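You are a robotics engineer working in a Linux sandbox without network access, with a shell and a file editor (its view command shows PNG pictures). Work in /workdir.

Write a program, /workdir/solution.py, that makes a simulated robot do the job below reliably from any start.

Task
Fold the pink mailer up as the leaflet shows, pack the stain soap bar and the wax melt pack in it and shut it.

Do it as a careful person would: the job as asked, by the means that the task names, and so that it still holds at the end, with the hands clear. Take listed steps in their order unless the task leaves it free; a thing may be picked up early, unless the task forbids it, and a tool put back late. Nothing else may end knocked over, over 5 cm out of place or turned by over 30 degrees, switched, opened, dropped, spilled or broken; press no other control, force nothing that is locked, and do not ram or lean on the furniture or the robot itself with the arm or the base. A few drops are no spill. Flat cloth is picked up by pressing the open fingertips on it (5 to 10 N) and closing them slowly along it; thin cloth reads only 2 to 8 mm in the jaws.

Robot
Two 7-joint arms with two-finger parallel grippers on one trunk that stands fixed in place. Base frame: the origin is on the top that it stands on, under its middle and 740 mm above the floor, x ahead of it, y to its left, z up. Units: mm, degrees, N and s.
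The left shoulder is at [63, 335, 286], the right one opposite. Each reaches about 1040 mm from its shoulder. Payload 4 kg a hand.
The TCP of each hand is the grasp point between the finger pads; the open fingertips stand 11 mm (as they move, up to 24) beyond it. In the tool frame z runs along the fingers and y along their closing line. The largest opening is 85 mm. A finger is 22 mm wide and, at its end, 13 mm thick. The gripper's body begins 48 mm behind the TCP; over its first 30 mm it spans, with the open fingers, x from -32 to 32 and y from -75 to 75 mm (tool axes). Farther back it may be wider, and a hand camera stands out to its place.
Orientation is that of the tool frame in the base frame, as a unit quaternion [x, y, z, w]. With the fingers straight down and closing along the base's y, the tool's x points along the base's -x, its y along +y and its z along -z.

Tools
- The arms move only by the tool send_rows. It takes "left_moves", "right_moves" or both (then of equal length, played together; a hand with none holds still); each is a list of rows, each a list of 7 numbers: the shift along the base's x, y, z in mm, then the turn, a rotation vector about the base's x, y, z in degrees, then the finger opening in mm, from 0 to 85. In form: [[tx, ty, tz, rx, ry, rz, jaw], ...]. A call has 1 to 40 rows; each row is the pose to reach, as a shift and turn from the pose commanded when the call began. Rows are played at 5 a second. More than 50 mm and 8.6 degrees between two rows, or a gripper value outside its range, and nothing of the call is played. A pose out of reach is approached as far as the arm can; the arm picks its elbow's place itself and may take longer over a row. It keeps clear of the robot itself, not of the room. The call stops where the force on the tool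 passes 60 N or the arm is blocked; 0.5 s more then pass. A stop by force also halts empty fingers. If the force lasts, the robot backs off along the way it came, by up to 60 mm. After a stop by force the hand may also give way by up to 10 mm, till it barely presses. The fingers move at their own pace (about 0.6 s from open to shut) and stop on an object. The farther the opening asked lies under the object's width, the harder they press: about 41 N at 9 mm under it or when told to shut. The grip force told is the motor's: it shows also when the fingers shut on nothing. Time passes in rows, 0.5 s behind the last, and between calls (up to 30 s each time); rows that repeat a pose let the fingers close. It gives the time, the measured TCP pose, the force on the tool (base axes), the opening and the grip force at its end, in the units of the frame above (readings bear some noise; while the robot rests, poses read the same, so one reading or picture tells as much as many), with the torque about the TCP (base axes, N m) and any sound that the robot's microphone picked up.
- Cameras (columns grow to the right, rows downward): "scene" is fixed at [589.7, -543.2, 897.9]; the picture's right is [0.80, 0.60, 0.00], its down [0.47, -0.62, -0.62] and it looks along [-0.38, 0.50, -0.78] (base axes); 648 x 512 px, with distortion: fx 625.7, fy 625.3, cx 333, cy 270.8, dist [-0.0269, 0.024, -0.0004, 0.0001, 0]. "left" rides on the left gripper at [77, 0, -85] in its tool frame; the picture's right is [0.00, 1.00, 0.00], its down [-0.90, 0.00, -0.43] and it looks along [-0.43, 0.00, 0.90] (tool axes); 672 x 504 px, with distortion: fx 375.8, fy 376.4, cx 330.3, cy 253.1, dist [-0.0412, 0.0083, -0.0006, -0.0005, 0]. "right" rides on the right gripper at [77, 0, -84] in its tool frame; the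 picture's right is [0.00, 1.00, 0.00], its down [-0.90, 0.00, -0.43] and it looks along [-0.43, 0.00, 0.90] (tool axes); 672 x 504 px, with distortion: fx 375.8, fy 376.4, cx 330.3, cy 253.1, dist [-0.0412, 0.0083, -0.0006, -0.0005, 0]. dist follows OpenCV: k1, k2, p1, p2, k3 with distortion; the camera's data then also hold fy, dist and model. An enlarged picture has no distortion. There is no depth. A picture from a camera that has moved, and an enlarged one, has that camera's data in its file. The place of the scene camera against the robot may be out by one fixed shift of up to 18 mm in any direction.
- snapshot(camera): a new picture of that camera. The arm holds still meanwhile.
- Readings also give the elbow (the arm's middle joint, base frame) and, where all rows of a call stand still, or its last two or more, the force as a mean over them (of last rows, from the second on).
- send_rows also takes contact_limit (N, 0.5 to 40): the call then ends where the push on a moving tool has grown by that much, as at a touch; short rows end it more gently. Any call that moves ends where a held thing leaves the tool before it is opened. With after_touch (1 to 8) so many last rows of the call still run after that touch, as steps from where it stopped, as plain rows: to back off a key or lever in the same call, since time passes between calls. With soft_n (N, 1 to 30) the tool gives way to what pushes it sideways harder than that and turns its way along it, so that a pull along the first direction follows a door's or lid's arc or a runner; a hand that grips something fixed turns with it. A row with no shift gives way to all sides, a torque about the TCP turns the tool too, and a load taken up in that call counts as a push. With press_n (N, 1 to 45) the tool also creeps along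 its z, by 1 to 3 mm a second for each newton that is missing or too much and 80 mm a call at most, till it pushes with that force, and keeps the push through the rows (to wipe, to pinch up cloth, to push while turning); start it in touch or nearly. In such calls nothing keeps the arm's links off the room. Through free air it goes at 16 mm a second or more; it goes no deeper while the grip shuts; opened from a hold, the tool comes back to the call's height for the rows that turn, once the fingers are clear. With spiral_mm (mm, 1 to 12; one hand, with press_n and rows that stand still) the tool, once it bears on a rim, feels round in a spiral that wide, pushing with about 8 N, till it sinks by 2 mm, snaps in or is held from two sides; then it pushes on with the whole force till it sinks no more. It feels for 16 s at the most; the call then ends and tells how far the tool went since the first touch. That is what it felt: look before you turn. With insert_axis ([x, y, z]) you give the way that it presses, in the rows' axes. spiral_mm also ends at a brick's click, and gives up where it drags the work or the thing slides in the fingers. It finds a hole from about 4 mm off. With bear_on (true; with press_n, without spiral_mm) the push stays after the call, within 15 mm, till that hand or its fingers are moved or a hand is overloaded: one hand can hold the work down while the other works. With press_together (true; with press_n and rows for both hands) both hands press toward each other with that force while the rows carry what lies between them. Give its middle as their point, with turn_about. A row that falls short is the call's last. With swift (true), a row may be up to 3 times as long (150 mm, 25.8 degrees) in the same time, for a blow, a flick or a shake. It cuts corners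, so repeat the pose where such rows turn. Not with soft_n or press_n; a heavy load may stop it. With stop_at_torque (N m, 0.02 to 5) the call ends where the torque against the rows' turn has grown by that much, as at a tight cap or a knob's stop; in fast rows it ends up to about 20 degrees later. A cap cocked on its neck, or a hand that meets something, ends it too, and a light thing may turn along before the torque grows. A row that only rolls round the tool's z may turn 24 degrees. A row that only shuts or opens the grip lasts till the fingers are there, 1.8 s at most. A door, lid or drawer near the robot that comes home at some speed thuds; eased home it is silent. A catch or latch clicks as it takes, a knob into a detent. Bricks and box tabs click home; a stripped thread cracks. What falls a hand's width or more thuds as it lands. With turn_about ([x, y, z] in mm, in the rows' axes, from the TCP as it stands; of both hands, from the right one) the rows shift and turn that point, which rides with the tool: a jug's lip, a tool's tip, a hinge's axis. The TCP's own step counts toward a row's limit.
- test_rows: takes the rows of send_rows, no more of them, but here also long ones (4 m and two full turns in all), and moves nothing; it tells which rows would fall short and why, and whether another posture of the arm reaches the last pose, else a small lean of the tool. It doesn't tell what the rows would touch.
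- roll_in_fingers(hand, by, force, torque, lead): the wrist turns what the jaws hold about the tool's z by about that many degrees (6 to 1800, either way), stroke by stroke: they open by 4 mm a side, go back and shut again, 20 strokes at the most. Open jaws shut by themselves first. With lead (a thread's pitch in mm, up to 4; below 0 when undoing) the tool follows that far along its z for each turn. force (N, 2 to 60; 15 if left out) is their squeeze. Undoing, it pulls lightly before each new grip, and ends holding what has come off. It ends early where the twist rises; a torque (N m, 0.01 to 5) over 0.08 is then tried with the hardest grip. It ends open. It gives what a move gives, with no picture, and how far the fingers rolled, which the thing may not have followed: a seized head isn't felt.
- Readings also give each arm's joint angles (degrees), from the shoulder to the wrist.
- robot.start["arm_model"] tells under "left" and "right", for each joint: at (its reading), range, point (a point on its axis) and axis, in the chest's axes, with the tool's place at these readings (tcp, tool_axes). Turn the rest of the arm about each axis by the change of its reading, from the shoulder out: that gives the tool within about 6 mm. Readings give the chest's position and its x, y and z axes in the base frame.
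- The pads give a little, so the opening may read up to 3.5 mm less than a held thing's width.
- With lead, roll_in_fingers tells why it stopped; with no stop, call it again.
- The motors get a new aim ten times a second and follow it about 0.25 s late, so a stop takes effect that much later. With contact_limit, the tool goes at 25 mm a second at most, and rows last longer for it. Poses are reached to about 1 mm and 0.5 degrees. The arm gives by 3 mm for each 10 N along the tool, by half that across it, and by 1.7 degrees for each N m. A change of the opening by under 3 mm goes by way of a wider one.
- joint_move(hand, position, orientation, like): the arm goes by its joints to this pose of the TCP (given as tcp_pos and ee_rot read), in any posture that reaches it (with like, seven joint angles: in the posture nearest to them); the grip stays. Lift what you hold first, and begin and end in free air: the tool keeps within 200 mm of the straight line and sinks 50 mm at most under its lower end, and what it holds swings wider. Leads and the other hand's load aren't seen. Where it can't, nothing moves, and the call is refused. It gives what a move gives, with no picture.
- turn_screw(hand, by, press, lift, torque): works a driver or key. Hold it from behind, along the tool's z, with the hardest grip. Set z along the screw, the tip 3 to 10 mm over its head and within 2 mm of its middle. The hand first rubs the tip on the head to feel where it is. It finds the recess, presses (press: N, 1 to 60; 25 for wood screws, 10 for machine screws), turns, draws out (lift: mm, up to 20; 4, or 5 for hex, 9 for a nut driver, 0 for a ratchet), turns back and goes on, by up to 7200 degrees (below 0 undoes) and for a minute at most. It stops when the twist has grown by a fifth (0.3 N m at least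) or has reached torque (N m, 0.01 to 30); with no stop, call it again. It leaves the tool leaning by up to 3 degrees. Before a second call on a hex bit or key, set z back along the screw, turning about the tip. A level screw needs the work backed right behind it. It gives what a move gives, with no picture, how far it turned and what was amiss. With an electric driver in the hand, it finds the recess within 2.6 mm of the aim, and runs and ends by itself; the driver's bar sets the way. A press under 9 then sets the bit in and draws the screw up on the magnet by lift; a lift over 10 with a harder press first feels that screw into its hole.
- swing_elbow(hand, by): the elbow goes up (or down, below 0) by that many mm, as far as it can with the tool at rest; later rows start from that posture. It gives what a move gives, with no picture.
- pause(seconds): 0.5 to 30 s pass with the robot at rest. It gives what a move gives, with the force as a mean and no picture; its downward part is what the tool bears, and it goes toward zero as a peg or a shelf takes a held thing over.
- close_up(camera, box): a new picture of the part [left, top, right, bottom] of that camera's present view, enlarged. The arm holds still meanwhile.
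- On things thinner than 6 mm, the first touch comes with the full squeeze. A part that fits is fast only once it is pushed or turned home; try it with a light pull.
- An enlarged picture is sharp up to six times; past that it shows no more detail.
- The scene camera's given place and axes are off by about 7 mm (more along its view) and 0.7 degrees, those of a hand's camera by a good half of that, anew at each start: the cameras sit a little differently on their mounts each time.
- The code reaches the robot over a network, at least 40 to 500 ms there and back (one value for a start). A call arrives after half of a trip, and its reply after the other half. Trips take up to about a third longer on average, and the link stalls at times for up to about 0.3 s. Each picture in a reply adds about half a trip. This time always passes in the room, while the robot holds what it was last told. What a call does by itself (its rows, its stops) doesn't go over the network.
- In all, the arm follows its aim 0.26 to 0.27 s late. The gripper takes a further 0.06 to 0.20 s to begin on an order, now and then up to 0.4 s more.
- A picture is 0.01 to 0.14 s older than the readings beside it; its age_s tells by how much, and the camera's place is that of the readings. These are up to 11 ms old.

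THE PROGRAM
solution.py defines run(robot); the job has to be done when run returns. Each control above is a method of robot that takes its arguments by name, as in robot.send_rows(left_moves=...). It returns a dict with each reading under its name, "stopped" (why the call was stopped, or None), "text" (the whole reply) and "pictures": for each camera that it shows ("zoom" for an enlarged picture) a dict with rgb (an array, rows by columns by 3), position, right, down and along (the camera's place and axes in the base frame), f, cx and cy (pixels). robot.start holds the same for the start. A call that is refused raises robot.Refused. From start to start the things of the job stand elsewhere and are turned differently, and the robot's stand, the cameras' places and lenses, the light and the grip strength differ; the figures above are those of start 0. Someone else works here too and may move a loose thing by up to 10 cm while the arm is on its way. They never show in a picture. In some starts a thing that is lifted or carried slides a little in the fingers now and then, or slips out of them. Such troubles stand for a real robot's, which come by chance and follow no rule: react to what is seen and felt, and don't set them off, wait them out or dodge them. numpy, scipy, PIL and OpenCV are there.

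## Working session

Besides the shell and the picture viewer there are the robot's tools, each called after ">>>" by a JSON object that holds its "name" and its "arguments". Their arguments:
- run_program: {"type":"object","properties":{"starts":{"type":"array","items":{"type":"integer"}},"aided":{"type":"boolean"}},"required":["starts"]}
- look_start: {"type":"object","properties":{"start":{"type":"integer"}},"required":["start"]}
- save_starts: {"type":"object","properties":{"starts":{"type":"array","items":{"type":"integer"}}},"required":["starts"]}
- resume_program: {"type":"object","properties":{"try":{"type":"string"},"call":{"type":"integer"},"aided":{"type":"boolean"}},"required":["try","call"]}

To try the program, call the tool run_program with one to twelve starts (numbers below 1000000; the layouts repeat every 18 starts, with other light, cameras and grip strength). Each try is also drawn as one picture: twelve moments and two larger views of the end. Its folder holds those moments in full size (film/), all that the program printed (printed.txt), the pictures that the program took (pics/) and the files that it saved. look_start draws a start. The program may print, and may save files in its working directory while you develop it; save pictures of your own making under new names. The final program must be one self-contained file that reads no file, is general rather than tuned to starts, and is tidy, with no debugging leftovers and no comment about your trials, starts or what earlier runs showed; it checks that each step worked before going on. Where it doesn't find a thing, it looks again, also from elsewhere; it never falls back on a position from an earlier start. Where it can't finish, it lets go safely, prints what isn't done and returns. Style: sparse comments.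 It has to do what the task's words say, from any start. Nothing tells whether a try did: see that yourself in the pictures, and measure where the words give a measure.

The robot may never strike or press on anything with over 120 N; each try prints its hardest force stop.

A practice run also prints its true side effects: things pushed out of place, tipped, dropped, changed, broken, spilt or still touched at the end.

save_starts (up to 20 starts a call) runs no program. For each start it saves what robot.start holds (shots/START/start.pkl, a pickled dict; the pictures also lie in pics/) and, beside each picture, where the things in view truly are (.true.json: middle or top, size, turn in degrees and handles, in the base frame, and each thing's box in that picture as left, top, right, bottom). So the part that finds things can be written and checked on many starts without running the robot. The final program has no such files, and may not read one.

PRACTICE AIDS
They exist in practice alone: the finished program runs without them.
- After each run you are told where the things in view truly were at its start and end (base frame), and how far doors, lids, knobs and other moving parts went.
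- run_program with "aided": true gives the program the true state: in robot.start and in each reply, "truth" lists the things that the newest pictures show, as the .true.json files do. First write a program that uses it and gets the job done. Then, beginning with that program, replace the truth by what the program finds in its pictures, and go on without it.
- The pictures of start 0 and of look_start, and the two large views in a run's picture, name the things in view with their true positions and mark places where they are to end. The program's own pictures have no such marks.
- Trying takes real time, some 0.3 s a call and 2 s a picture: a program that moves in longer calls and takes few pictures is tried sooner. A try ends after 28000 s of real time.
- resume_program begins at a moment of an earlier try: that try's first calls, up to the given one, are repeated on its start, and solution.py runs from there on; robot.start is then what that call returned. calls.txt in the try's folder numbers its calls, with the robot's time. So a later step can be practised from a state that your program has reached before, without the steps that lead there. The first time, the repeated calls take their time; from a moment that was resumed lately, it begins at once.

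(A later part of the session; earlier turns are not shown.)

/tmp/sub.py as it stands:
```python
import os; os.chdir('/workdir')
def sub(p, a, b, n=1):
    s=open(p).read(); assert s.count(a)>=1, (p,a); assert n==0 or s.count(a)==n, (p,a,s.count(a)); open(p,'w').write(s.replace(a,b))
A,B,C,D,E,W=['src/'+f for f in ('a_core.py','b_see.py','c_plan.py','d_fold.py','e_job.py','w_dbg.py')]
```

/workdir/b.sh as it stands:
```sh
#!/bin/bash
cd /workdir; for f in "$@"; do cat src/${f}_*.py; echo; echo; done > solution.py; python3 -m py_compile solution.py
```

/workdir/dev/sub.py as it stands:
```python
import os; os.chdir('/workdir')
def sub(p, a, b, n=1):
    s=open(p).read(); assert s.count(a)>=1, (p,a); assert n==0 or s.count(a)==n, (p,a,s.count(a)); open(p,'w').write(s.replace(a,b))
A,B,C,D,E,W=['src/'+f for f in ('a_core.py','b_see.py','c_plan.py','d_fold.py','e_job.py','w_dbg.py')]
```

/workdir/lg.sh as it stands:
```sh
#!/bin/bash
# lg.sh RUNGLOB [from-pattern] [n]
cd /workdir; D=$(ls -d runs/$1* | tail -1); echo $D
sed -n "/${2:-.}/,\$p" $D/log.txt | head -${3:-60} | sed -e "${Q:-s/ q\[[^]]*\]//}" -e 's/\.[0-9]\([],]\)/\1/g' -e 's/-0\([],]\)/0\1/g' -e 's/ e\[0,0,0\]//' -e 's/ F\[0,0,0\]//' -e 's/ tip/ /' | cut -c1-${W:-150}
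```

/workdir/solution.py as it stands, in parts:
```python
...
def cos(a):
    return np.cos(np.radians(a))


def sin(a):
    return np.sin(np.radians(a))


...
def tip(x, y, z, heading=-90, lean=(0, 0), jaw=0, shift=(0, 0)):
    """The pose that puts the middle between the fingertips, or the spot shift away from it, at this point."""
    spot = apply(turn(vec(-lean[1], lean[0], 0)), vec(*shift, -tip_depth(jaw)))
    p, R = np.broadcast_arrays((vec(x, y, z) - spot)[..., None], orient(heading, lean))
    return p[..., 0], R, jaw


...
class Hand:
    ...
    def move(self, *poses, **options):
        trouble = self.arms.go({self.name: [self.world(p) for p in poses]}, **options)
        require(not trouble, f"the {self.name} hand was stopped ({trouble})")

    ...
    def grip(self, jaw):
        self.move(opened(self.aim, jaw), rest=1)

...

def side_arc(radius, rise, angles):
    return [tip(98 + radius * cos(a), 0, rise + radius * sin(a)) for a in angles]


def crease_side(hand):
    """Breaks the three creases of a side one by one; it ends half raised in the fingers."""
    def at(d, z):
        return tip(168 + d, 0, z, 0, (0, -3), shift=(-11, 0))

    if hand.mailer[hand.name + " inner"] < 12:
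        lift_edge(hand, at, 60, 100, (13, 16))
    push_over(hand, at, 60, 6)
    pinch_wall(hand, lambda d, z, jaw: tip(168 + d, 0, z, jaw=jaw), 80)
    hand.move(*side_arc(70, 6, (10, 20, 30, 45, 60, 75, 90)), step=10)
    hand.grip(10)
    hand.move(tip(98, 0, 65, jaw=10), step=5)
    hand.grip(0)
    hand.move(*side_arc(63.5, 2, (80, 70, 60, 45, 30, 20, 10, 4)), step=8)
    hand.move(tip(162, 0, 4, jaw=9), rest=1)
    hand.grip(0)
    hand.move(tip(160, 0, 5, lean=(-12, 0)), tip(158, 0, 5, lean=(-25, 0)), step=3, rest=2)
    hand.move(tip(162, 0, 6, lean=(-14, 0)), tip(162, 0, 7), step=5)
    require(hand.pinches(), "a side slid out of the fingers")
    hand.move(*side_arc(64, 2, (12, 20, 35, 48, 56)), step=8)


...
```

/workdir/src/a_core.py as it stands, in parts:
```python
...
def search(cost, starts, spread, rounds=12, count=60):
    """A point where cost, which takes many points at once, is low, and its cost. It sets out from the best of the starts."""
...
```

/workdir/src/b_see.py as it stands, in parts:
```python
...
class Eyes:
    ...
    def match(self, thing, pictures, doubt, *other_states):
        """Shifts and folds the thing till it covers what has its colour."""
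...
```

```bash
cd /workdir && ./lg.sh 081_start8 first_side 70 | grep -v route; ./lg.sh 081_start15 first_side 40 | grep -v route
```

```text
runs/081_start8
###### first_side ['left'] 191
#192 t351 r [-44,-2,14] w0.0 
#193 t352 r [-43,-2,4] e[0,0,9] F[-4,3,25] w0.0 
#194 t353 r [-43,-2,4] e[0,0,9] F[-5,5,33] w0.0 
#195 t355 r [-43,-2,4] e[0,-3,0] F[-6,0,35] w0.0 
#196 t356 l [184,1,33] e[0,3,-13] w0.0 
#197 t358 l [191,-25,120] w0.0 
  == #200 pink [300,-1,91] q0.99 s0.5 err[1,0] -0.1 tilt0 
#201 t363 l [250,1,14] w0.0 
#202 t365 l [240,-1,0] e[5,0,3] F[14,0,11] w0.0 
#203 t367 l [237,-1,21] e[5,0,0] F[13,-2,2] w0.0 ri=10 rt=9
#204 t368 l [216,0,50] e[3,0,3] F[9,0,10] w0.0 ri=46 rt=7
#205 t370 l [245,0,61] e[0,0,1] w0.0 ri=19 rt=-0
#206 t371 l [246,-1,3] e[-1,0,0] w0.0 
#207 t374 l [175,0,26] F[3,0,0] w0.0 ri=91 rt=12
#208 t376 l [228,-1,90] F[1,0,0] w0.0 ri=44 rt=1
#209 t380 l [183,0,12] w70.5 
#210 t382 l [168,0,7] e[-1,0,1] F[-1,0,2] w2.7 ri=83 rt=7
#211 t386 l [100,0,76] F[2,0,0] w2.7 ri=4 rt=-3 ro=89 rfe=89 rbe=89 F=66 B=63
#212 t387 l [99,-1,77] e[0,-1,1] F[1,0,1] w10.8 ri=17 rt=-1 ro=85 rfe=87 rbe=87
#213 t388 l [99,-1,66] F[1,0,0] w10.4 ri=14
#214 t394 l [100,-1,66] F[1,0,0] w3.3 ri=5 rt=-3 ro=89 rfe=89 rbe=89
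#215 t398 l [165,-1,7] e[2,0,0] F[4,0,2] w5.0 ri=52 rt=39 ro=4 rfe=67 rbe=67
#216 t400 l [164,0,4] e[1,0,0] F[2,0,1] w9.2 ri=57 rt=31 ro=1
#217 t401 l [165,0,5] e[2,0,0] F[6,-1,1] w4.5 ri=53 rt=39
#218 t403 l [164,0,6] e[4,0,1] F[7,-1,4] w3.3 ri=43 rt=73
#219 t405 l [164,0,7] e[1,0,0] F[5,-2,1] w3.3 ri=31 rt=58
#220 t408 l [137,0,56] e[2,0,1] F[6,0,6] w2.9 ri=3 rt=35 ro=52 rfe=70
#221 t410 r [-31,-2,94] e[0,3,-13] F[0,-1,0] w0.0 ri=15 ro=38 rfe=67 lo=2
  == #224 pink [301,-19,91] q0.93 s0.6 err[-2,0] 0.1 tilt2 ro=33/38 rt=51/34 ri=9/15
#225 t414 r [-108,-20,94] w84.7 
#226 t415 r [-107,1,83] e[0,0,-1] w84.7 
#227 t420 r [-107,-1,56] e[0,-1,2] F[-1,0,11] w41.2 lfe=67 rfe=81 rbe=79 F=86
  == #230 pink [299,-21,91] q0.89 s0.6 err[-4,1] 0.1 tilt2 F=89/87 B=86
#231 t423 l [95,0,69] e[1,0,0] F[4,-1,2] w3.3 ri=-22 rt=22 lfe=64 lbe=64 ro=90 rfe=90 rbe=90
#232 t425 l [94,0,70] w25.1 ri=-4 rt=32 ro=81
#233 t427 l [211,0,135] w55.2 lfe=66 lbe=66 ri=3 rt=35 F=89 B=88 ro=42
#234 t429 l [207,-2,60] w55.2 rfe=85 rbe=84
#235 t432 l [75,-2,71] F[4,0,1] w56.3 rt=49 ri=20 ro=90 lfe=64 lbe=64 rfe=90 rbe=90
#237 t437 l [83,0,19] F[0,0,1] w46.1 ri=50 ro=89 rt=95 lfe=67 lbe=66
#238 t440 l [95,0,18] e[2,0,1] F[2,0,5] w9.0 ri=109 rt=71 lfe=65 lbe=64 B=90
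   SOUND 239 heard: click, click
#239 t442 l [95,-1,15] e[2,-1,8] F[7,0,23] w9.4 ri=100 ro=90 rt=80
#240 t444 l [92,0,8] w26.5 
#241 t446 l [93,0,85] w26.5 L=-1
#242 t447 l [93,0,80] F[-1,0,0] w0.0 
#243 t449 l [92,1,70] e[-1,0,9] F[0,3,24] w0.0 rt=88 ri=91
#244 t450 l [92,1,70] e[-1,0,9] F[1,3,30] w0.0 rt=94 ri=86
#245 t452 l [92,1,69] e[-1,-2,0] F[0,0,31] w0.0 
#246 t453 r [-105,-1,118] e[0,0,-1] w39.4 
   elbow r t455 [58, 14, 32, 131, -29, 36, -93]
#248 t458 r [-191,-23,120] w0.0 
  == #251 pink [300,-21,91] q0.96 s0.6 err[-2,0] 0.2 tilt0 F=85/90 B=93/90 ro=88/90
###### second_side ['right'] 251
#252 t461 r [-147,25,32] F[0,0,-1] w0.0 
#253 t465 r [-54,44,32] F[0,-1,1] w0.0 lbe=172 B=86
#254 t467 r [-148,24,32] w0.0 lbe=90
#255 t472 r [-54,-42,33] e[0,1,0] F[0,3,0] w0.0 lfe=172 F=85
#256 t474 r [-148,-24,33] w0.0 lfe=90
#257 t475 r [-172,-21,90] w0.0 
#258 t477 l [94,0,100] e[2,2,-13] w0.0 
#259 t479 l [38,6,15] w0.0 
#260 t480 l [38,6,6] e[0,0,12] F[5,3,27] w0.0 
#261 t481 l [38,6,6] e[0,0,12] F[6,4,33] w0.0 
#262 t483 l [38,6,6] e[0,-3,0] F[6,1,34] w0.0 
#263 t484 r [-192,-25,120] w0.0 
  == #266 pink [300,-21,91] q0.97 s0.6 err[-1,0] 0.2 tilt0 lfe=88/90 lbe=90/90
#267 t489 r [-249,0,14] w0.0 
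#268 t492 r [-240,-1,0] e[-5,0,3] F[-12,1,11] w0.0 
runs/081_start15
###### first_side ['left'] 195
#196 t391 r [-45,-2,15] w0.0 
#197 t393 r [-45,-1,4] e[0,0,9] F[-5,6,23] w0.0 
#198 t394 r [-45,-1,4] e[0,0,9] F[-7,6,33] w0.0 
#199 t395 r [-45,-1,4] e[0,-4,0] F[-4,0,34] w0.0 
#200 t397 l [181,-1,34] e[1,2,-13] w0.0 
#201 t399 l [190,-25,120] w0.0 
  == #204 pink [298,1,89] q0.94 s0.7 err[0,4] -1.4 tilt0 
#205 t404 l [249,-1,13] w0.0 
#206 t406 l [240,-1,0] e[6,0,3] F[15,0,14] w0.0 
#207 t408 l [237,-2,20] e[6,0,0] F[11,-2,2] w0.0 ri=9 rt=9
#208 t410 l [216,-2,50] e[4,0,2] F[11,-1,10] w0.0 ri=48 rt=6
#209 t411 l [247,-2,60] e[1,0,0] w0.0 ri=19 rt=-0
#210 t412 l [246,-2,1] w0.0 
#211 t416 l [174,0,26] F[3,0,1] w0.0 ri=93 rt=11
#212 t417 l [226,-1,90] w0.0 ri=45 rt=1
#213 t421 l [183,1,10] e[0,1,-1] w70.6 
#214 t424 l [168,1,6] F[-1,1,3] w3.2 ri=84 rt=6
#215 t427 l [99,0,76] F[2,-4,1] w3.2 ri=3 rt=-3 ro=90 rbe=90 rfe=90 F=66 B=65
#216 t429 l [99,0,76] F[1,0,1] w10.5 ri=16 ro=86 rbe=87 rfe=88
#217 t430 l [99,2,65] F[1,1,1] w10.5 ri=13
#218 t436 l [99,2,65] F[1,1,0] w3.7 ri=3 ro=90 rbe=89 rfe=89
#219 t440 l [163,2,7] e[1,1,0] F[1,3,2] w4.7 ri=18 rt=69 ro=4 rbe=69 rfe=68
#220 t442 l [163,1,4] F[1,0,0] w9.4 ri=40 rt=48 ro=1
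#221 t443 l [164,0,5] e[2,0,0] F[2,0,1] w4.1 ri=33 rt=58
#222 t446 l [163,1,6] e[4,0,1] F[7,-2,4] w3.7 ri=29 rt=87
#223 t447 l [163,0,7] e[1,0,0] F[3,-2,0] w3.5 ri=20 rt=69
#224 t450 l [136,1,56] e[2,0,1] F[5,-1,6] w3.2 ri=6 rt=31 ro=54 rfe=71
#225 t452 r [-33,-6,93] e[0,4,-14] w0.0 ri=8 rt=40 ro=40 rfe=68
  == #228 pink [298,-15,89] q0.89 s0.7 err[-4,1] -0.2 tilt2 ro=34/40 rt=48/40 ri=12/8
   elbow r t456 [-138, -25, -168, 119, -30, 42, -8]
#230 t459 r [-109,-19,95] w84.9 lo=2
#231 t460 r [-109,1,84] w84.9 
#232 t464 r [-110,-1,57] e[0,-1,4] F[0,0,9] w40.1 ro=38 rbe=77 rfe=75
  == #235 pink [298,-14,89] q0.92 s0.6 err[-3,0] 0.1 tilt2 F=82 B=84
#236 t468 l [98,1,69] e[2,0,0] F[4,0,1] w3.2 ri=3 rt=-3 lfe=66 lbe=65 ro=90 rbe=90 rfe=90
#237 t470 l [96,0,70] F[1,0,0] w25.0 ri=15 rt=15 ro=81 rfe=88 rbe=88
#238 t472 l [213,1,134] w55.2 ri=24 rt=21 F=84 B=86
#239 t474 l [211,-1,59] w55.2 ro=42 rfe=80
#240 t477 l [77,-2,70] F[1,0,0] w55.2 rt=33 ri=39 ro=90 rfe=90
```

```bash
cd /workdir && ./lg.sh 081_start8 '^#267 ' 50 | grep -v route; ./lg.sh 081_start15 '^#240 ' 22 | grep -v route
```

```text
runs/081_start8
#267 t489 r [-249,0,14] w0.0 
#268 t492 r [-240,-1,0] e[-5,0,3] F[-12,1,11] w0.0 
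#269 t494 r [-237,-1,20] e[-6,0,0] F[-14,0,2] w0.0 li=10 lt=9 lo=-0
#270 t495 r [-215,-1,49] e[-2,0,2] F[-8,0,9] w0.0 li=48
#271 t496 r [-246,0,59] w0.0 li=20 lt=0
   elbow r t497 [42, 23, 36, 137, -28, 30, -71]
#273 t498 r [-247,-1,3] w0.0 
#274 t502 r [-175,-1,27] e[0,0,1] F[-2,0,0] w0.0 li=90 lt=12
#275 t504 r [-228,0,91] w0.0 li=44 lt=1
   elbow r t505 [36, 16, 23, 134, -12, 35, -93]
#277 t509 r [-183,-1,12] w70.3 
#278 t512 r [-168,0,7] e[0,0,1] F[2,0,2] w3.0 li=82 lt=7
#279 t515 r [-99,-1,76] F[-1,0,1] w3.0 li=4 lt=-3 lo=90
#280 t516 r [-99,0,75] F[-1,0,0] w11.1 li=16 lo=86
#281 t518 r [-99,0,65] F[-1,0,1] w10.3 
#282 t524 r [-99,-1,65] F[-1,-1,0] w3.0 li=4 lo=90
#283 t528 r [-164,0,6] e[-2,0,0] F[-5,-2,2] w5.2 li=49 lt=42 lo=3
#284 t529 r [-164,0,4] e[-1,1,0] F[-4,0,1] w7.6 li=57 lt=32 lo=1
#285 t535 r [-164,0,4] e[-1,1,0] F[-4,0,1] w7.6 
#286 t537 r [-165,0,8] e[-5,0,2] F[-9,-1,8] w3.5 li=67 lt=49
#287 t539 r [-167,0,7] e[-3,0,0] F[-8,-1,2] w3.5 li=54 lt=37
#288 t542 r [-139,0,58] e[-4,0,3] F[-10,0,11] w3.5 li=8 lt=32 lo=50
#289 t544 r [-99,0,73] e[0,0,3] F[-1,1,11] w3.5 li=-17 lt=20 lo=87
#290 t545 r [-98,0,70] F[-1,0,0] w25.0 li=3 lo=79
#291 t548 r [-216,-2,135] w55.3 li=11 lt=23
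#292 t550 l [39,7,35] e[0,3,-15] w0.0 
#293 t551 l [94,1,80] F[1,0,0] w0.0 lo=40
#294 t552 l [93,1,70] e[0,0,8] F[1,1,20] w0.0 
#295 t554 l [93,1,70] e[0,0,8] F[1,2,24] w0.0 
  == #298 pink [300,-21,91] q0.94 s0.5 err[0,0] 0.4 tilt0 lo=40 lt=40/23 li=-8/11
#299 t556 r [-212,-2,60] e[1,0,0] F[0,0,1] w55.3 
#300 t560 r [-79,-2,71] F[-1,0,0] w55.3 lt=36 li=33 lo=90
#301 t564 r [-84,0,17] F[0,0,1] w33.4 li=106 lo=88 lt=48
#302 t566 r [-95,0,17] F[-1,1,0] w9.0 li=122 lo=90 lt=58
#303 t568 r [-95,0,14] e[0,0,7] F[-5,2,20] w9.0 li=119 lt=60
#304 t570 r [-95,-1,10] e[0,0,7] F[-5,2,20] w9.6 
#305 t572 r [-95,-1,10] e[0,0,7] w9.1 
#306 t573 r [-94,0,8] F[0,-1,1] w26.2 li=116 lt=54
#307 t574 r [-94,1,85] w25.5 li=68 lt=34 lfe=88 lo=52
#308 t577 r [-211,-1,59] e[1,0,0] F[0,0,1] w54.7 
#309 t580 r [-78,0,71] F[-1,-1,0] w55.4 lo=89
#310 t584 r [-84,1,17] w33.0 li=107 lt=47
#311 t586 r [-95,0,16] e[-1,0,0] F[-3,0,1] w9.1 li=121 lo=90 lt=58
#312 t588 r [-95,0,16] e[-1,0,9] F[-5,4,25] w9.1 li=119 lt=60 lfe=90
#313 t590 r [-95,0,11] e[-1,0,9] F[-6,1,25] w9.1 
#314 t592 r [-95,0,11] e[-1,0,9] w9.1 
#315 t592 r [-93,1,8] w25.9 li=115 lt=54
#316 t594 r [-93,2,85] w25.5 li=70 lt=34 lfe=88 lo=52
LETGO 316 the tabs of a side did not click home ['second_side', 'lock_side', 'require']
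#317 t595 l [93,1,70] F[0,3,26] w0.0 
runs/081_start15
#240 t477 l [77,-2,70] F[1,0,0] w55.2 rt=33 ri=39 ro=90 rfe=90
#241 t481 l [84,0,17] e[1,0,0] w32.8 ri=80 rt=75
#242 t484 l [95,0,16] F[-2,0,0] w9.2 ri=111 rt=69 lbe=67 B=89
#243 t486 l [95,0,16] e[0,0,9] F[2,3,26] w9.2 
#244 t487 l [95,0,16] e[0,0,14] F[3,6,38] w9.2 ri=108 rt=72
#245 t490 l [95,0,16] e[0,0,14] w9.2 lbe=64
#246 t491 l [94,-1,7] w26.2 lfe=64 F=87
#247 t492 l [95,-1,86] w26.2 
#248 t495 l [212,-3,60] w55.2 
#249 t498 l [78,-2,70] F[1,0,0] w55.2 
#250 t502 l [84,0,16] F[1,0,0] w33.2 ri=96 ro=88 rt=59
#251 t505 l [95,-1,16] F[-1,0,0] w9.1 ri=112 ro=90 rt=68 lfe=66 lbe=66
#252 t507 l [95,-1,15] e[0,0,8] F[0,4,23] w9.1 
#253 t508 l [95,-1,13] e[0,0,11] F[3,4,32] w9.1 ri=108 rt=72
#254 t510 l [95,-1,13] e[0,0,11] F[1,0,0] w9.1 
#255 t511 l [95,-1,8] F[0,-1,0] w26.3 
#256 t513 l [96,-1,85] e[1,0,0] F[-1,0,0] w26.3 L=-0
LETGO 256 the tabs of a side did not click home ['first_side', 'lock_side', 'require']
#257 t514 l [96,-1,86] w46.4 
#258 t515 l [96,-1,126] w46.4 
#259 t516 r [-108,-2,62] e[0,0,2] F[-1,0,5] w61.1 lfe=62 lbe=62 ri=66 rt=35 rfe=74 rbe=77 ro=50
#260 t518 r [-114,-1,102] w60.3 rbe=74
```

```bash
cd /workdir && for r in 077_start2 077_start14 077_start8 076_start9 072_start9 072_start0 072_start10; do echo "== $r"; grep -n -A0 -E 'ro=[0-9] |lo=[0-9] |ro=[0-9]$|lo=[0-9]$' runs/$r/log.txt | head -0; python3 - <<EOF
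import re
L=open('runs/$r/log.txt').read().split('\n')
for i,l in enumerate(L):
    m=re.match(r'#\d+ t\d+ (\w) tip\[(-?\d+),(-?\d+),(\d+)\].* w([\d.]+) ',l)
    if m and 95<=abs(int(m[2]))<=102 and 60<=int(m[4])<=69 and 2<float(m[5])<5 and re.search(r' w(9|10|11)\.',L[i-1]):
        for k in range(i,i+4): print(re.sub(r' q\[[^]]*\]','',L[k])[:140])
EOF
done
```

```text
== 077_start2
#230 t416 l tip[99,-1,63] e[0.6,0.0,-2.3] F[1.3,-2.0,-0.1] w3.4 ri=2 ro=89
#231 t421 l tip[162,0,6] e[0.4,0.2,-0.0] F[0.8,-1.5,3.2] w3.8 ri=14 rt=74 ro=4 rbe=71 rfe=69
#232 t423 l tip[161,0,6] e[3.1,0.3,0.2] F[4.6,-2.9,5.0] w3.3 ri=24 rt=95 ro=0
#233 t424 l tip[164,0,5] e[1.2,0.6,-1.5] F[3.2,-2.8,1.1] w3.3 rt=67
#302 t558 r tip[-100,0,64] e[-0.9,0.5,-0.7] F[-1.2,-0.4,0.1] w3.2 li=3 lo=88
#303 t562 r tip[-163,0,5] e[-0.8,0.4,-1.5] F[-1.4,3.5,3.8] w4.9 li=28 lt=62 lo=2
#304 t570 r tip[-162,0,7] e[-3.2,-0.0,0.8] F[-4.9,-0.6,4.1] w3.3 li=26 lt=92 lo=1
#305 t572 r tip[-164,0,7] e[-1.1,-0.0,0.3] F[-1.5,0.0,0.4] w3.3 lt=62
== 077_start14
#206 t415 r tip[-99,-3,65] e[-0.6,-1.5,-0.1] F[-1.4,-0.5,0.1] w3.4 li=4 lt=-2 lo=89 lfe=89 lbe=89
#207 t419 r tip[-164,-3,7] e[-2.1,-1.2,0.3] F[-4.3,-2.5,2.1] w5.6 li=43 lt=45 lo=4 lfe=71 lbe=69
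#208 t421 r tip[-163,-3,7] e[-3.9,-1.3,1.1] F[-5.8,-2.3,7.0] w2.6 li=38 lt=80 lo=-0
#209 t423 r tip[-165,-3,6] e[-2.5,-1.2,-0.7] F[-4.6,-2.5,1.8] w2.6 lt=54
#268 t541 l tip[99,1,65] e[-0.4,1.7,-0.5] F[1.3,0.1,0.1] w3.1 ri=4 ro=89
#269 t545 l tip[163,1,7] e[0.1,1.8,0.4] F[2.5,0.5,2.3] w4.7 ri=30 rt=59 ro=4
#270 t548 l tip[162,1,6] e[2.2,1.7,0.0] F[5.1,-2.3,4.9] w4.0 rt=90 ro=0
#271 t550 l tip[164,1,7] e[0.2,1.5,-0.2] F[3.1,0.3,0.4] w3.0 ri=27 rt=62
== 077_start8
#208 t384 l tip[99,-1,66] e[-0.0,-0.3,0.5] F[1.5,-0.5,0.6] w3.1 ri=4 rt=-3 ro=89 rfe=89 rbe=89
#209 t388 l tip[163,-1,7] e[1.1,-0.1,0.6] F[2.3,-1.0,1.4] w4.7 ri=33 rt=57 ro=4 rfe=68 rbe=66
#210 t390 l tip[162,-1,7] e[3.0,0.1,1.1] F[5.8,-0.8,4.7] w3.8 ri=29 rt=89 ro=1
#211 t391 l tip[164,-1,7] e[0.9,-0.1,0.5] F[1.9,-0.8,0.6] w3.4 ri=27 rt=62
#270 t505 r tip[-100,0,66] e[-0.4,0.4,0.6] F[-1.3,-0.2,0.0] w2.9 li=6 lo=89
#271 t509 r tip[-164,0,7] e[-1.9,0.7,1.0] F[-5.5,1.6,2.2] w5.3 li=47 lt=44 lo=4
#272 t515 r tip[-163,0,8] e[-4.4,0.6,2.3] F[-6.3,1.0,4.3] w3.8 li=35 lt=81 lo=2
#273 t517 r tip[-164,0,8] e[-1.8,0.7,1.1] F[-4.8,-0.6,0.4] w3.7 li=27 lt=60
== 076_start9
#188 t386 l tip[98,-3,65] e[-0.0,-0.6,-0.3] F[1.7,-0.6,-0.0] w3.2 ri=3 ro=90
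#189 t390 l tip[163,-3,7] e[1.8,0.0,0.6] F[1.7,-1.4,2.5] w5.2 ri=33 rt=57 ro=4 rfe=70 rbe=68
#190 t392 l tip[162,-3,7] e[3.7,0.1,1.1] F[5.5,0.7,5.3] w3.6 ri=29 rt=90 ro=1
#191 t394 l tip[164,-2,6] e[1.8,0.4,-0.4] F[3.3,-0.2,1.2] w3.6 ri=26 rt=63
#251 t511 r tip[-99,0,65] e[0.1,-0.4,0.1] F[-1.4,-0.2,0.1] w3.3 li=3 lt=-2 lo=90
#252 t515 r tip[-163,0,6] e[-1.1,-0.2,-0.5] F[-3.3,-0.7,4.1] w4.4 li=34 lt=56 lo=3
#253 t517 r tip[-162,0,6] e[-3.2,-0.4,0.3] F[-5.6,-2.6,4.7] w3.7 li=30 lt=89 lo=0
#254 t519 r tip[-164,-1,6] e[-1.3,-0.6,-1.3] F[-4.4,-2.2,1.6] w3.2 li=26 lt=64
== 072_start9
#124 t245 l tip[98,-1,64] e[0.8,-0.6,-1.3] F[1.9,1.4,0.5] w3.3 ri=2 ro=90 rfe=90 rbe=90
#125 t249 l tip[161,-1,8] e[1.0,-0.7,1.3] F[1.5,2.7,4.0] w3.6 ri=8 rt=77 ro=5 rfe=69 rbe=68
#126 t251 l tip[161,-1,8] e[4.4,-1.0,2.2] F[7.2,2.0,8.1] w3.6 ri=16 rt=99
#127 t253 l tip[162,-1,7] e[0.9,-1.0,0.4] F[3.3,1.8,1.6] w3.3 ri=10 rt=78 ro=3
#189 t366 r tip[-98,1,65] e[0.1,1.1,0.3] F[-2.6,-0.7,0.0] w3.1 li=3 lo=90
#190 t370 r tip[-163,1,8] e[-2.3,1.2,1.8] F[-5.4,0.6,2.0] w4.9 li=33 lt=56 lo=5
#191 t372 r tip[-162,1,9] e[-4.1,0.7,3.4] F[-8.0,0.8,5.9] w4.1 li=27 lt=88
#192 t373 r tip[-163,1,8] e[-1.4,0.4,1.0] F[-6.5,0.5,1.1] w3.2 li=20 lt=69 lo=3
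== 072_start0
#119 t219 l tip[98,-1,64] e[0.4,0.4,-0.6] F[2.2,0.2,0.2] w3.1 ri=2 ro=90 rfe=90 rbe=90
#120 t223 l tip[162,-1,7] e[1.7,0.6,1.2] F[2.4,0.5,3.3] w4.0 ri=20 rt=67 ro=5 rfe=68 rbe=67
#121 t225 l tip[161,-1,7] e[4.1,0.3,0.9] F[5.1,-0.5,4.6] w3.0 ri=23 rt=95 ro=1
#122 t226 l tip[163,-1,5] e[2.1,0.5,-1.5] F[5.5,-0.6,1.2] w3.0 ri=20 rt=70
#184 t333 r tip[-98,-1,65] e[-0.4,0.3,0.4] F[-1.4,-0.2,0.1] w3.0 li=3 lo=90
#185 t337 r tip[-163,-1,7] e[-1.9,0.8,0.6] F[-3.7,0.2,1.9] w4.2 li=26 lt=64 lo=4
#186 t339 r tip[-162,-1,8] e[-4.0,0.4,1.8] F[-6.4,-1.5,5.0] w3.4 lt=93 lo=2
#187 t340 r tip[-163,-1,8] e[-1.7,0.6,0.9] F[-3.8,0.0,0.5] w3.3 li=18 lt=70
== 072_start10
#119 t243 l tip[98,0,65] e[-0.4,0.4,-0.2] F[2.4,-0.4,-0.1] w3.2 ri=2 ro=91 rbe=91 rfe=91
#120 t247 l tip[164,1,7] e[2.5,0.6,0.5] F[6.1,1.0,2.4] w5.7 ri=39 rt=49 ro=4 rbe=69 rfe=69
#121 t249 l tip[163,0,7] e[4.5,0.3,0.8] F[7.7,0.3,4.6] w3.0 ri=35 rt=84 ro=-0
#122 t251 l tip[164,0,7] e[2.2,0.1,0.1] F[6.4,-0.7,1.0] w2.9 ri=26 rt=64
#183 t370 r tip[-98,0,66] e[-0.5,-0.2,0.7] F[-2.6,0.1,0.1] w3.2 li=3 lo=90
#184 t375 r tip[-163,0,7] e[-2.7,-0.2,1.1] F[-8.0,-2.4,3.0] w5.2 li=37 lt=53 lo=4
#185 t377 r tip[-162,0,7] e[-4.4,-0.0,1.1] F[-9.0,-1.1,3.6] w2.5 li=31 lt=88 lo=-0
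#186 t379 r tip[-164,0,7] e[-2.5,-0.3,0.3] F[-6.8,-0.9,1.6] w2.5 li=24 lt=66
```

```bash
cd /workdir && ls pics/maps.png dev shots | head -80; cat dev/rebuild.py; cat dry.sh; cat rs.py; ls runs/081_start1 | head -30
```

```text
pics/maps.png

dev:
base.py
core.py
dbg.py
e1.py
e10.py
e11.py
e12.py
e13.py
e14.py
e15.py
e16.py
e17.py
e18.py
e19.py
e2.py
e20.py
e21.py
e22.py
e23.py
e24.py
e25.py
e26.py
e27.py
e28.py
e29.py
e3.py
e30.py
e31.py
e32.py
e33.py
e34.py
e35.py
e36.py
e4.py
e5.py
e6.py
e7.py
e8.py
e9.py
fake.py
lib.py
lookm.py
maps.py
model.py
mont.py
notch.py
ops.py
ops2.py
ops_old.py
rebuild.py
rec.pkl
rect.py
sc10.py
solution_ctx8.py
sub.py
vis.py

shots:
0
1
10
1000
1001
1002
1003
1004
1005
1006
1007
1008
1009
1010
1011
1012
1013
1014
1015
"""Rebuilds a Job offline from a run's room.pkl and state_NNN.pkl."""
import sys, os, pickle, glob
_src=open('/workdir/solution.py').read(); os.makedirs('/tmp/re',exist_ok=True); os.chdir('/tmp/re'); exec(_src)
def rebuild(run, call):
    D=glob.glob(f'/workdir/runs/{run}')[0]
    class R: start=pickle.load(open('/workdir/shots/9/start.pkl','rb'))
    j=Job(R); room=Room.__new__(Room); room.edge,f,_,_=pickle.load(open(D+'/room.pkl','rb')); room.field=np.float32(f); j.planner.room=room
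    d=pickle.load(open(f'{D}/state_{call:03d}.pkl','rb')); j.stations,j.swept=d['stations'],d['swept']
    for t,s in zip(j.planner.things,d['states']): t.state=s
    j.arms.state=dict(j.arms.state)
    for h in HANDS: put(j,h,d['aim'][h])
    return j
def put(j,h,pose):
    j.arms.aim[h]=pose; j.arms.state.update({h+'_tcp_pos':pose[0],h+'_ee_rot':Rotation.from_matrix(pose[1]).as_quat(),h+'_grip_width':pose[2],h+'_joint angles':posture(h,pose),h+'_elbow':upright_elbow(h,pose)})
#!/bin/bash
cd /workdir; export OMP_NUM_THREADS=1 OPENBLAS_NUM_THREADS=1
echo "$@" | tr ' ' '\n' | xargs -P2 -I{} sh -c 'python3 dev/fake.py {} > /tmp/fake_{}.txt 2>&1'
for n in "$@"; do grep -v "^PLAN" /tmp/fake_$n.txt | sed -e "s/[]'[]//g" -e 's/travel, travel/travel/' | cut -c1-130 | head -${N:-12}; done
"""rs.py RUN CALL [STOP]: builds a solution that resumes RUN at the step that began at CALL."""
import sys, os, pickle, glob, zlib, base64, numpy as np
os.chdir('/workdir'); os.system('./b.sh a b c d e w'); extra = ''
if sys.argv[1] != '-':
    D = glob.glob('runs/' + sys.argv[1])[0]; d = pickle.load(open(f'{D}/state_{int(sys.argv[2]):03d}.pkl', 'rb'))
    room = D + '/room.pkl'
    if not os.path.exists(room): room = sorted(glob.glob('runs/*_' + D.split('_')[1].split('_')[0] + '/room.pkl'))[-1]
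    edge, field, _, _ = pickle.load(open(room, 'rb')); d.update(edge=np.int16(edge), field=np.int8(np.clip(field, -120, 120)))
    if len(sys.argv) > 4: d.update(eval(sys.argv[4]))
    extra += f'import zlib, base64\nRESUME = pickle.loads(zlib.decompress(base64.b64decode({base64.b64encode(zlib.compress(pickle.dumps(d), 9))!r})))\n'
    print(D, d['count'], d['leaders'], len(extra))
if len(sys.argv) > 3 and sys.argv[3] != '-': extra += f'STOP = {sys.argv[3]!r}\n'
open('solution.py', 'a').write(extra)
bad_138.pkl
bad_141.pkl
calls.txt
film
film.png
fit_051_green.jpg
fit_051_pink.jpg
fit_051_purple.jpg
fit_053_purple.jpg
fit_066_pink.jpg
fit_071_purple.jpg
fit_075_purple.jpg
fit_087_purple.jpg
fit_092_pink.jpg
fit_099_pink.jpg
fit_111_pink.jpg
fit_117_pink.jpg
fit_123_pink.jpg
fit_138_pink.jpg
fit_141_pink.jpg
log.txt
pics
printed.txt
room.pkl
solution.py
state_051.pkl
state_071.pkl
state_087.pkl
state_111.pkl
```

```bash
cd /workdir && python3 - <<'EOF'
import cv2, numpy as np, glob
ims=[]
for n in (1,7,17,6):
    c=[s for s in range(1000,1040) if s%18==n][0]
    f=glob.glob(f'shots/{c}/pics/*scene.png')[0]
    im=cv2.imread(f); cv2.putText(im,str(n),(10,30),0,1,(0,0,255),2); ims.append(im)
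cv2.imwrite('pics/m.png',np.vstack([np.hstack(ims[:2]),np.hstack(ims[2:])]))
EOF
```

```text
(no output)
```

View /workdir/pics/m.png

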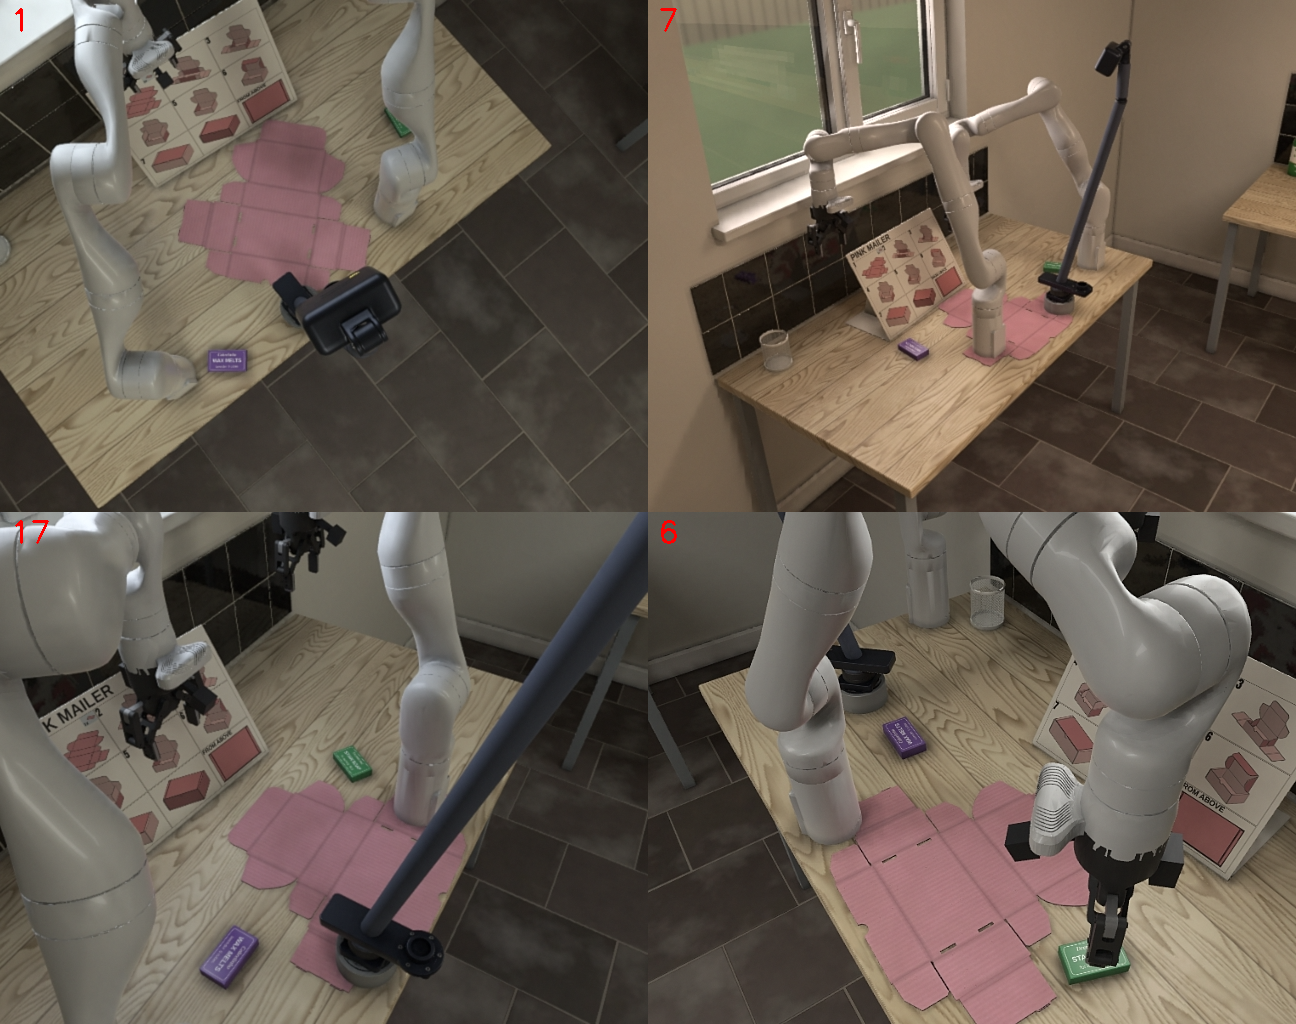

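```bash
cd /workdir && python3 - <<'EOF'
exec(open('/workdir/dev/sub.py').read())
sub(D,'''def side_arc(radius, rise, angles):
    return [tip(98 + radius * cos(a), 0, rise + radius * sin(a)) for a in angles]
''','''def side_arc(radius, rise, angles, lean=0, jaw=0):
    return [tip(98 + radius * cos(a), 0, rise + radius * sin(a), lean=(lean, 0), jaw=jaw) for a in angles]
''')
sub(D,'''    hand.move(*side_arc(70, 6, (10, 20, 30, 45, 60, 75, 90)), step=10)
    hand.grip(10)
    hand.move(tip(98, 0, 65, jaw=10), step=5)
    hand.grip(0)
    hand.move(*side_arc(63.5, 2, (80, 70, 60, 45, 30, 20, 10, 4)), step=8)
    hand.move(tip(162, 0, 4, jaw=9), rest=1)
    hand.grip(0)
    hand.move(tip(160, 0, 5, lean=(-12, 0)), tip(158, 0, 5, lean=(-25, 0)), step=3, rest=2)
    hand.move(tip(162, 0, 6, lean=(-14, 0)), tip(162, 0, 7), step=5)
''','''    hand.move(*side_arc(70, 6, (10, 20, 30, 45, 60, 75, 90)), *side_arc(74, 2, [72], 18), step=10)
    hand.grip(10)
    hand.move(*side_arc(60.5, 2, [72], 18, 10), step=5)
    hand.grip(0)
    hand.move(*side_arc(61, 2, [60], 10), *side_arc(62, 2, (45, 30, 20, 10, 4)), step=8)
    hand.move(tip(159.5, 0, 6, lean=(-14, 0)), tip(157.5, 0, 6, lean=(-28, 0)), step=3, rest=2)
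    hand.move(tip(161, 0, 6, lean=(-14, 0)), tip(162, 0, 7), step=5)
''')
EOF
python3 rs.py - - second_side && python3 dev/fake.py 0 | tail -1; python3 rs.py - - second_side; tail -1 solution.py
```

```text
PLAN cpu 6 7 {'fold': ([300.0, 0.0, 90.0], 0), 'tilt': ([356.0, -37.0, 90.0], 0), 'shut': ([284.0, 12.0, 91.0], 21)}
STOP = 'second_side'
```

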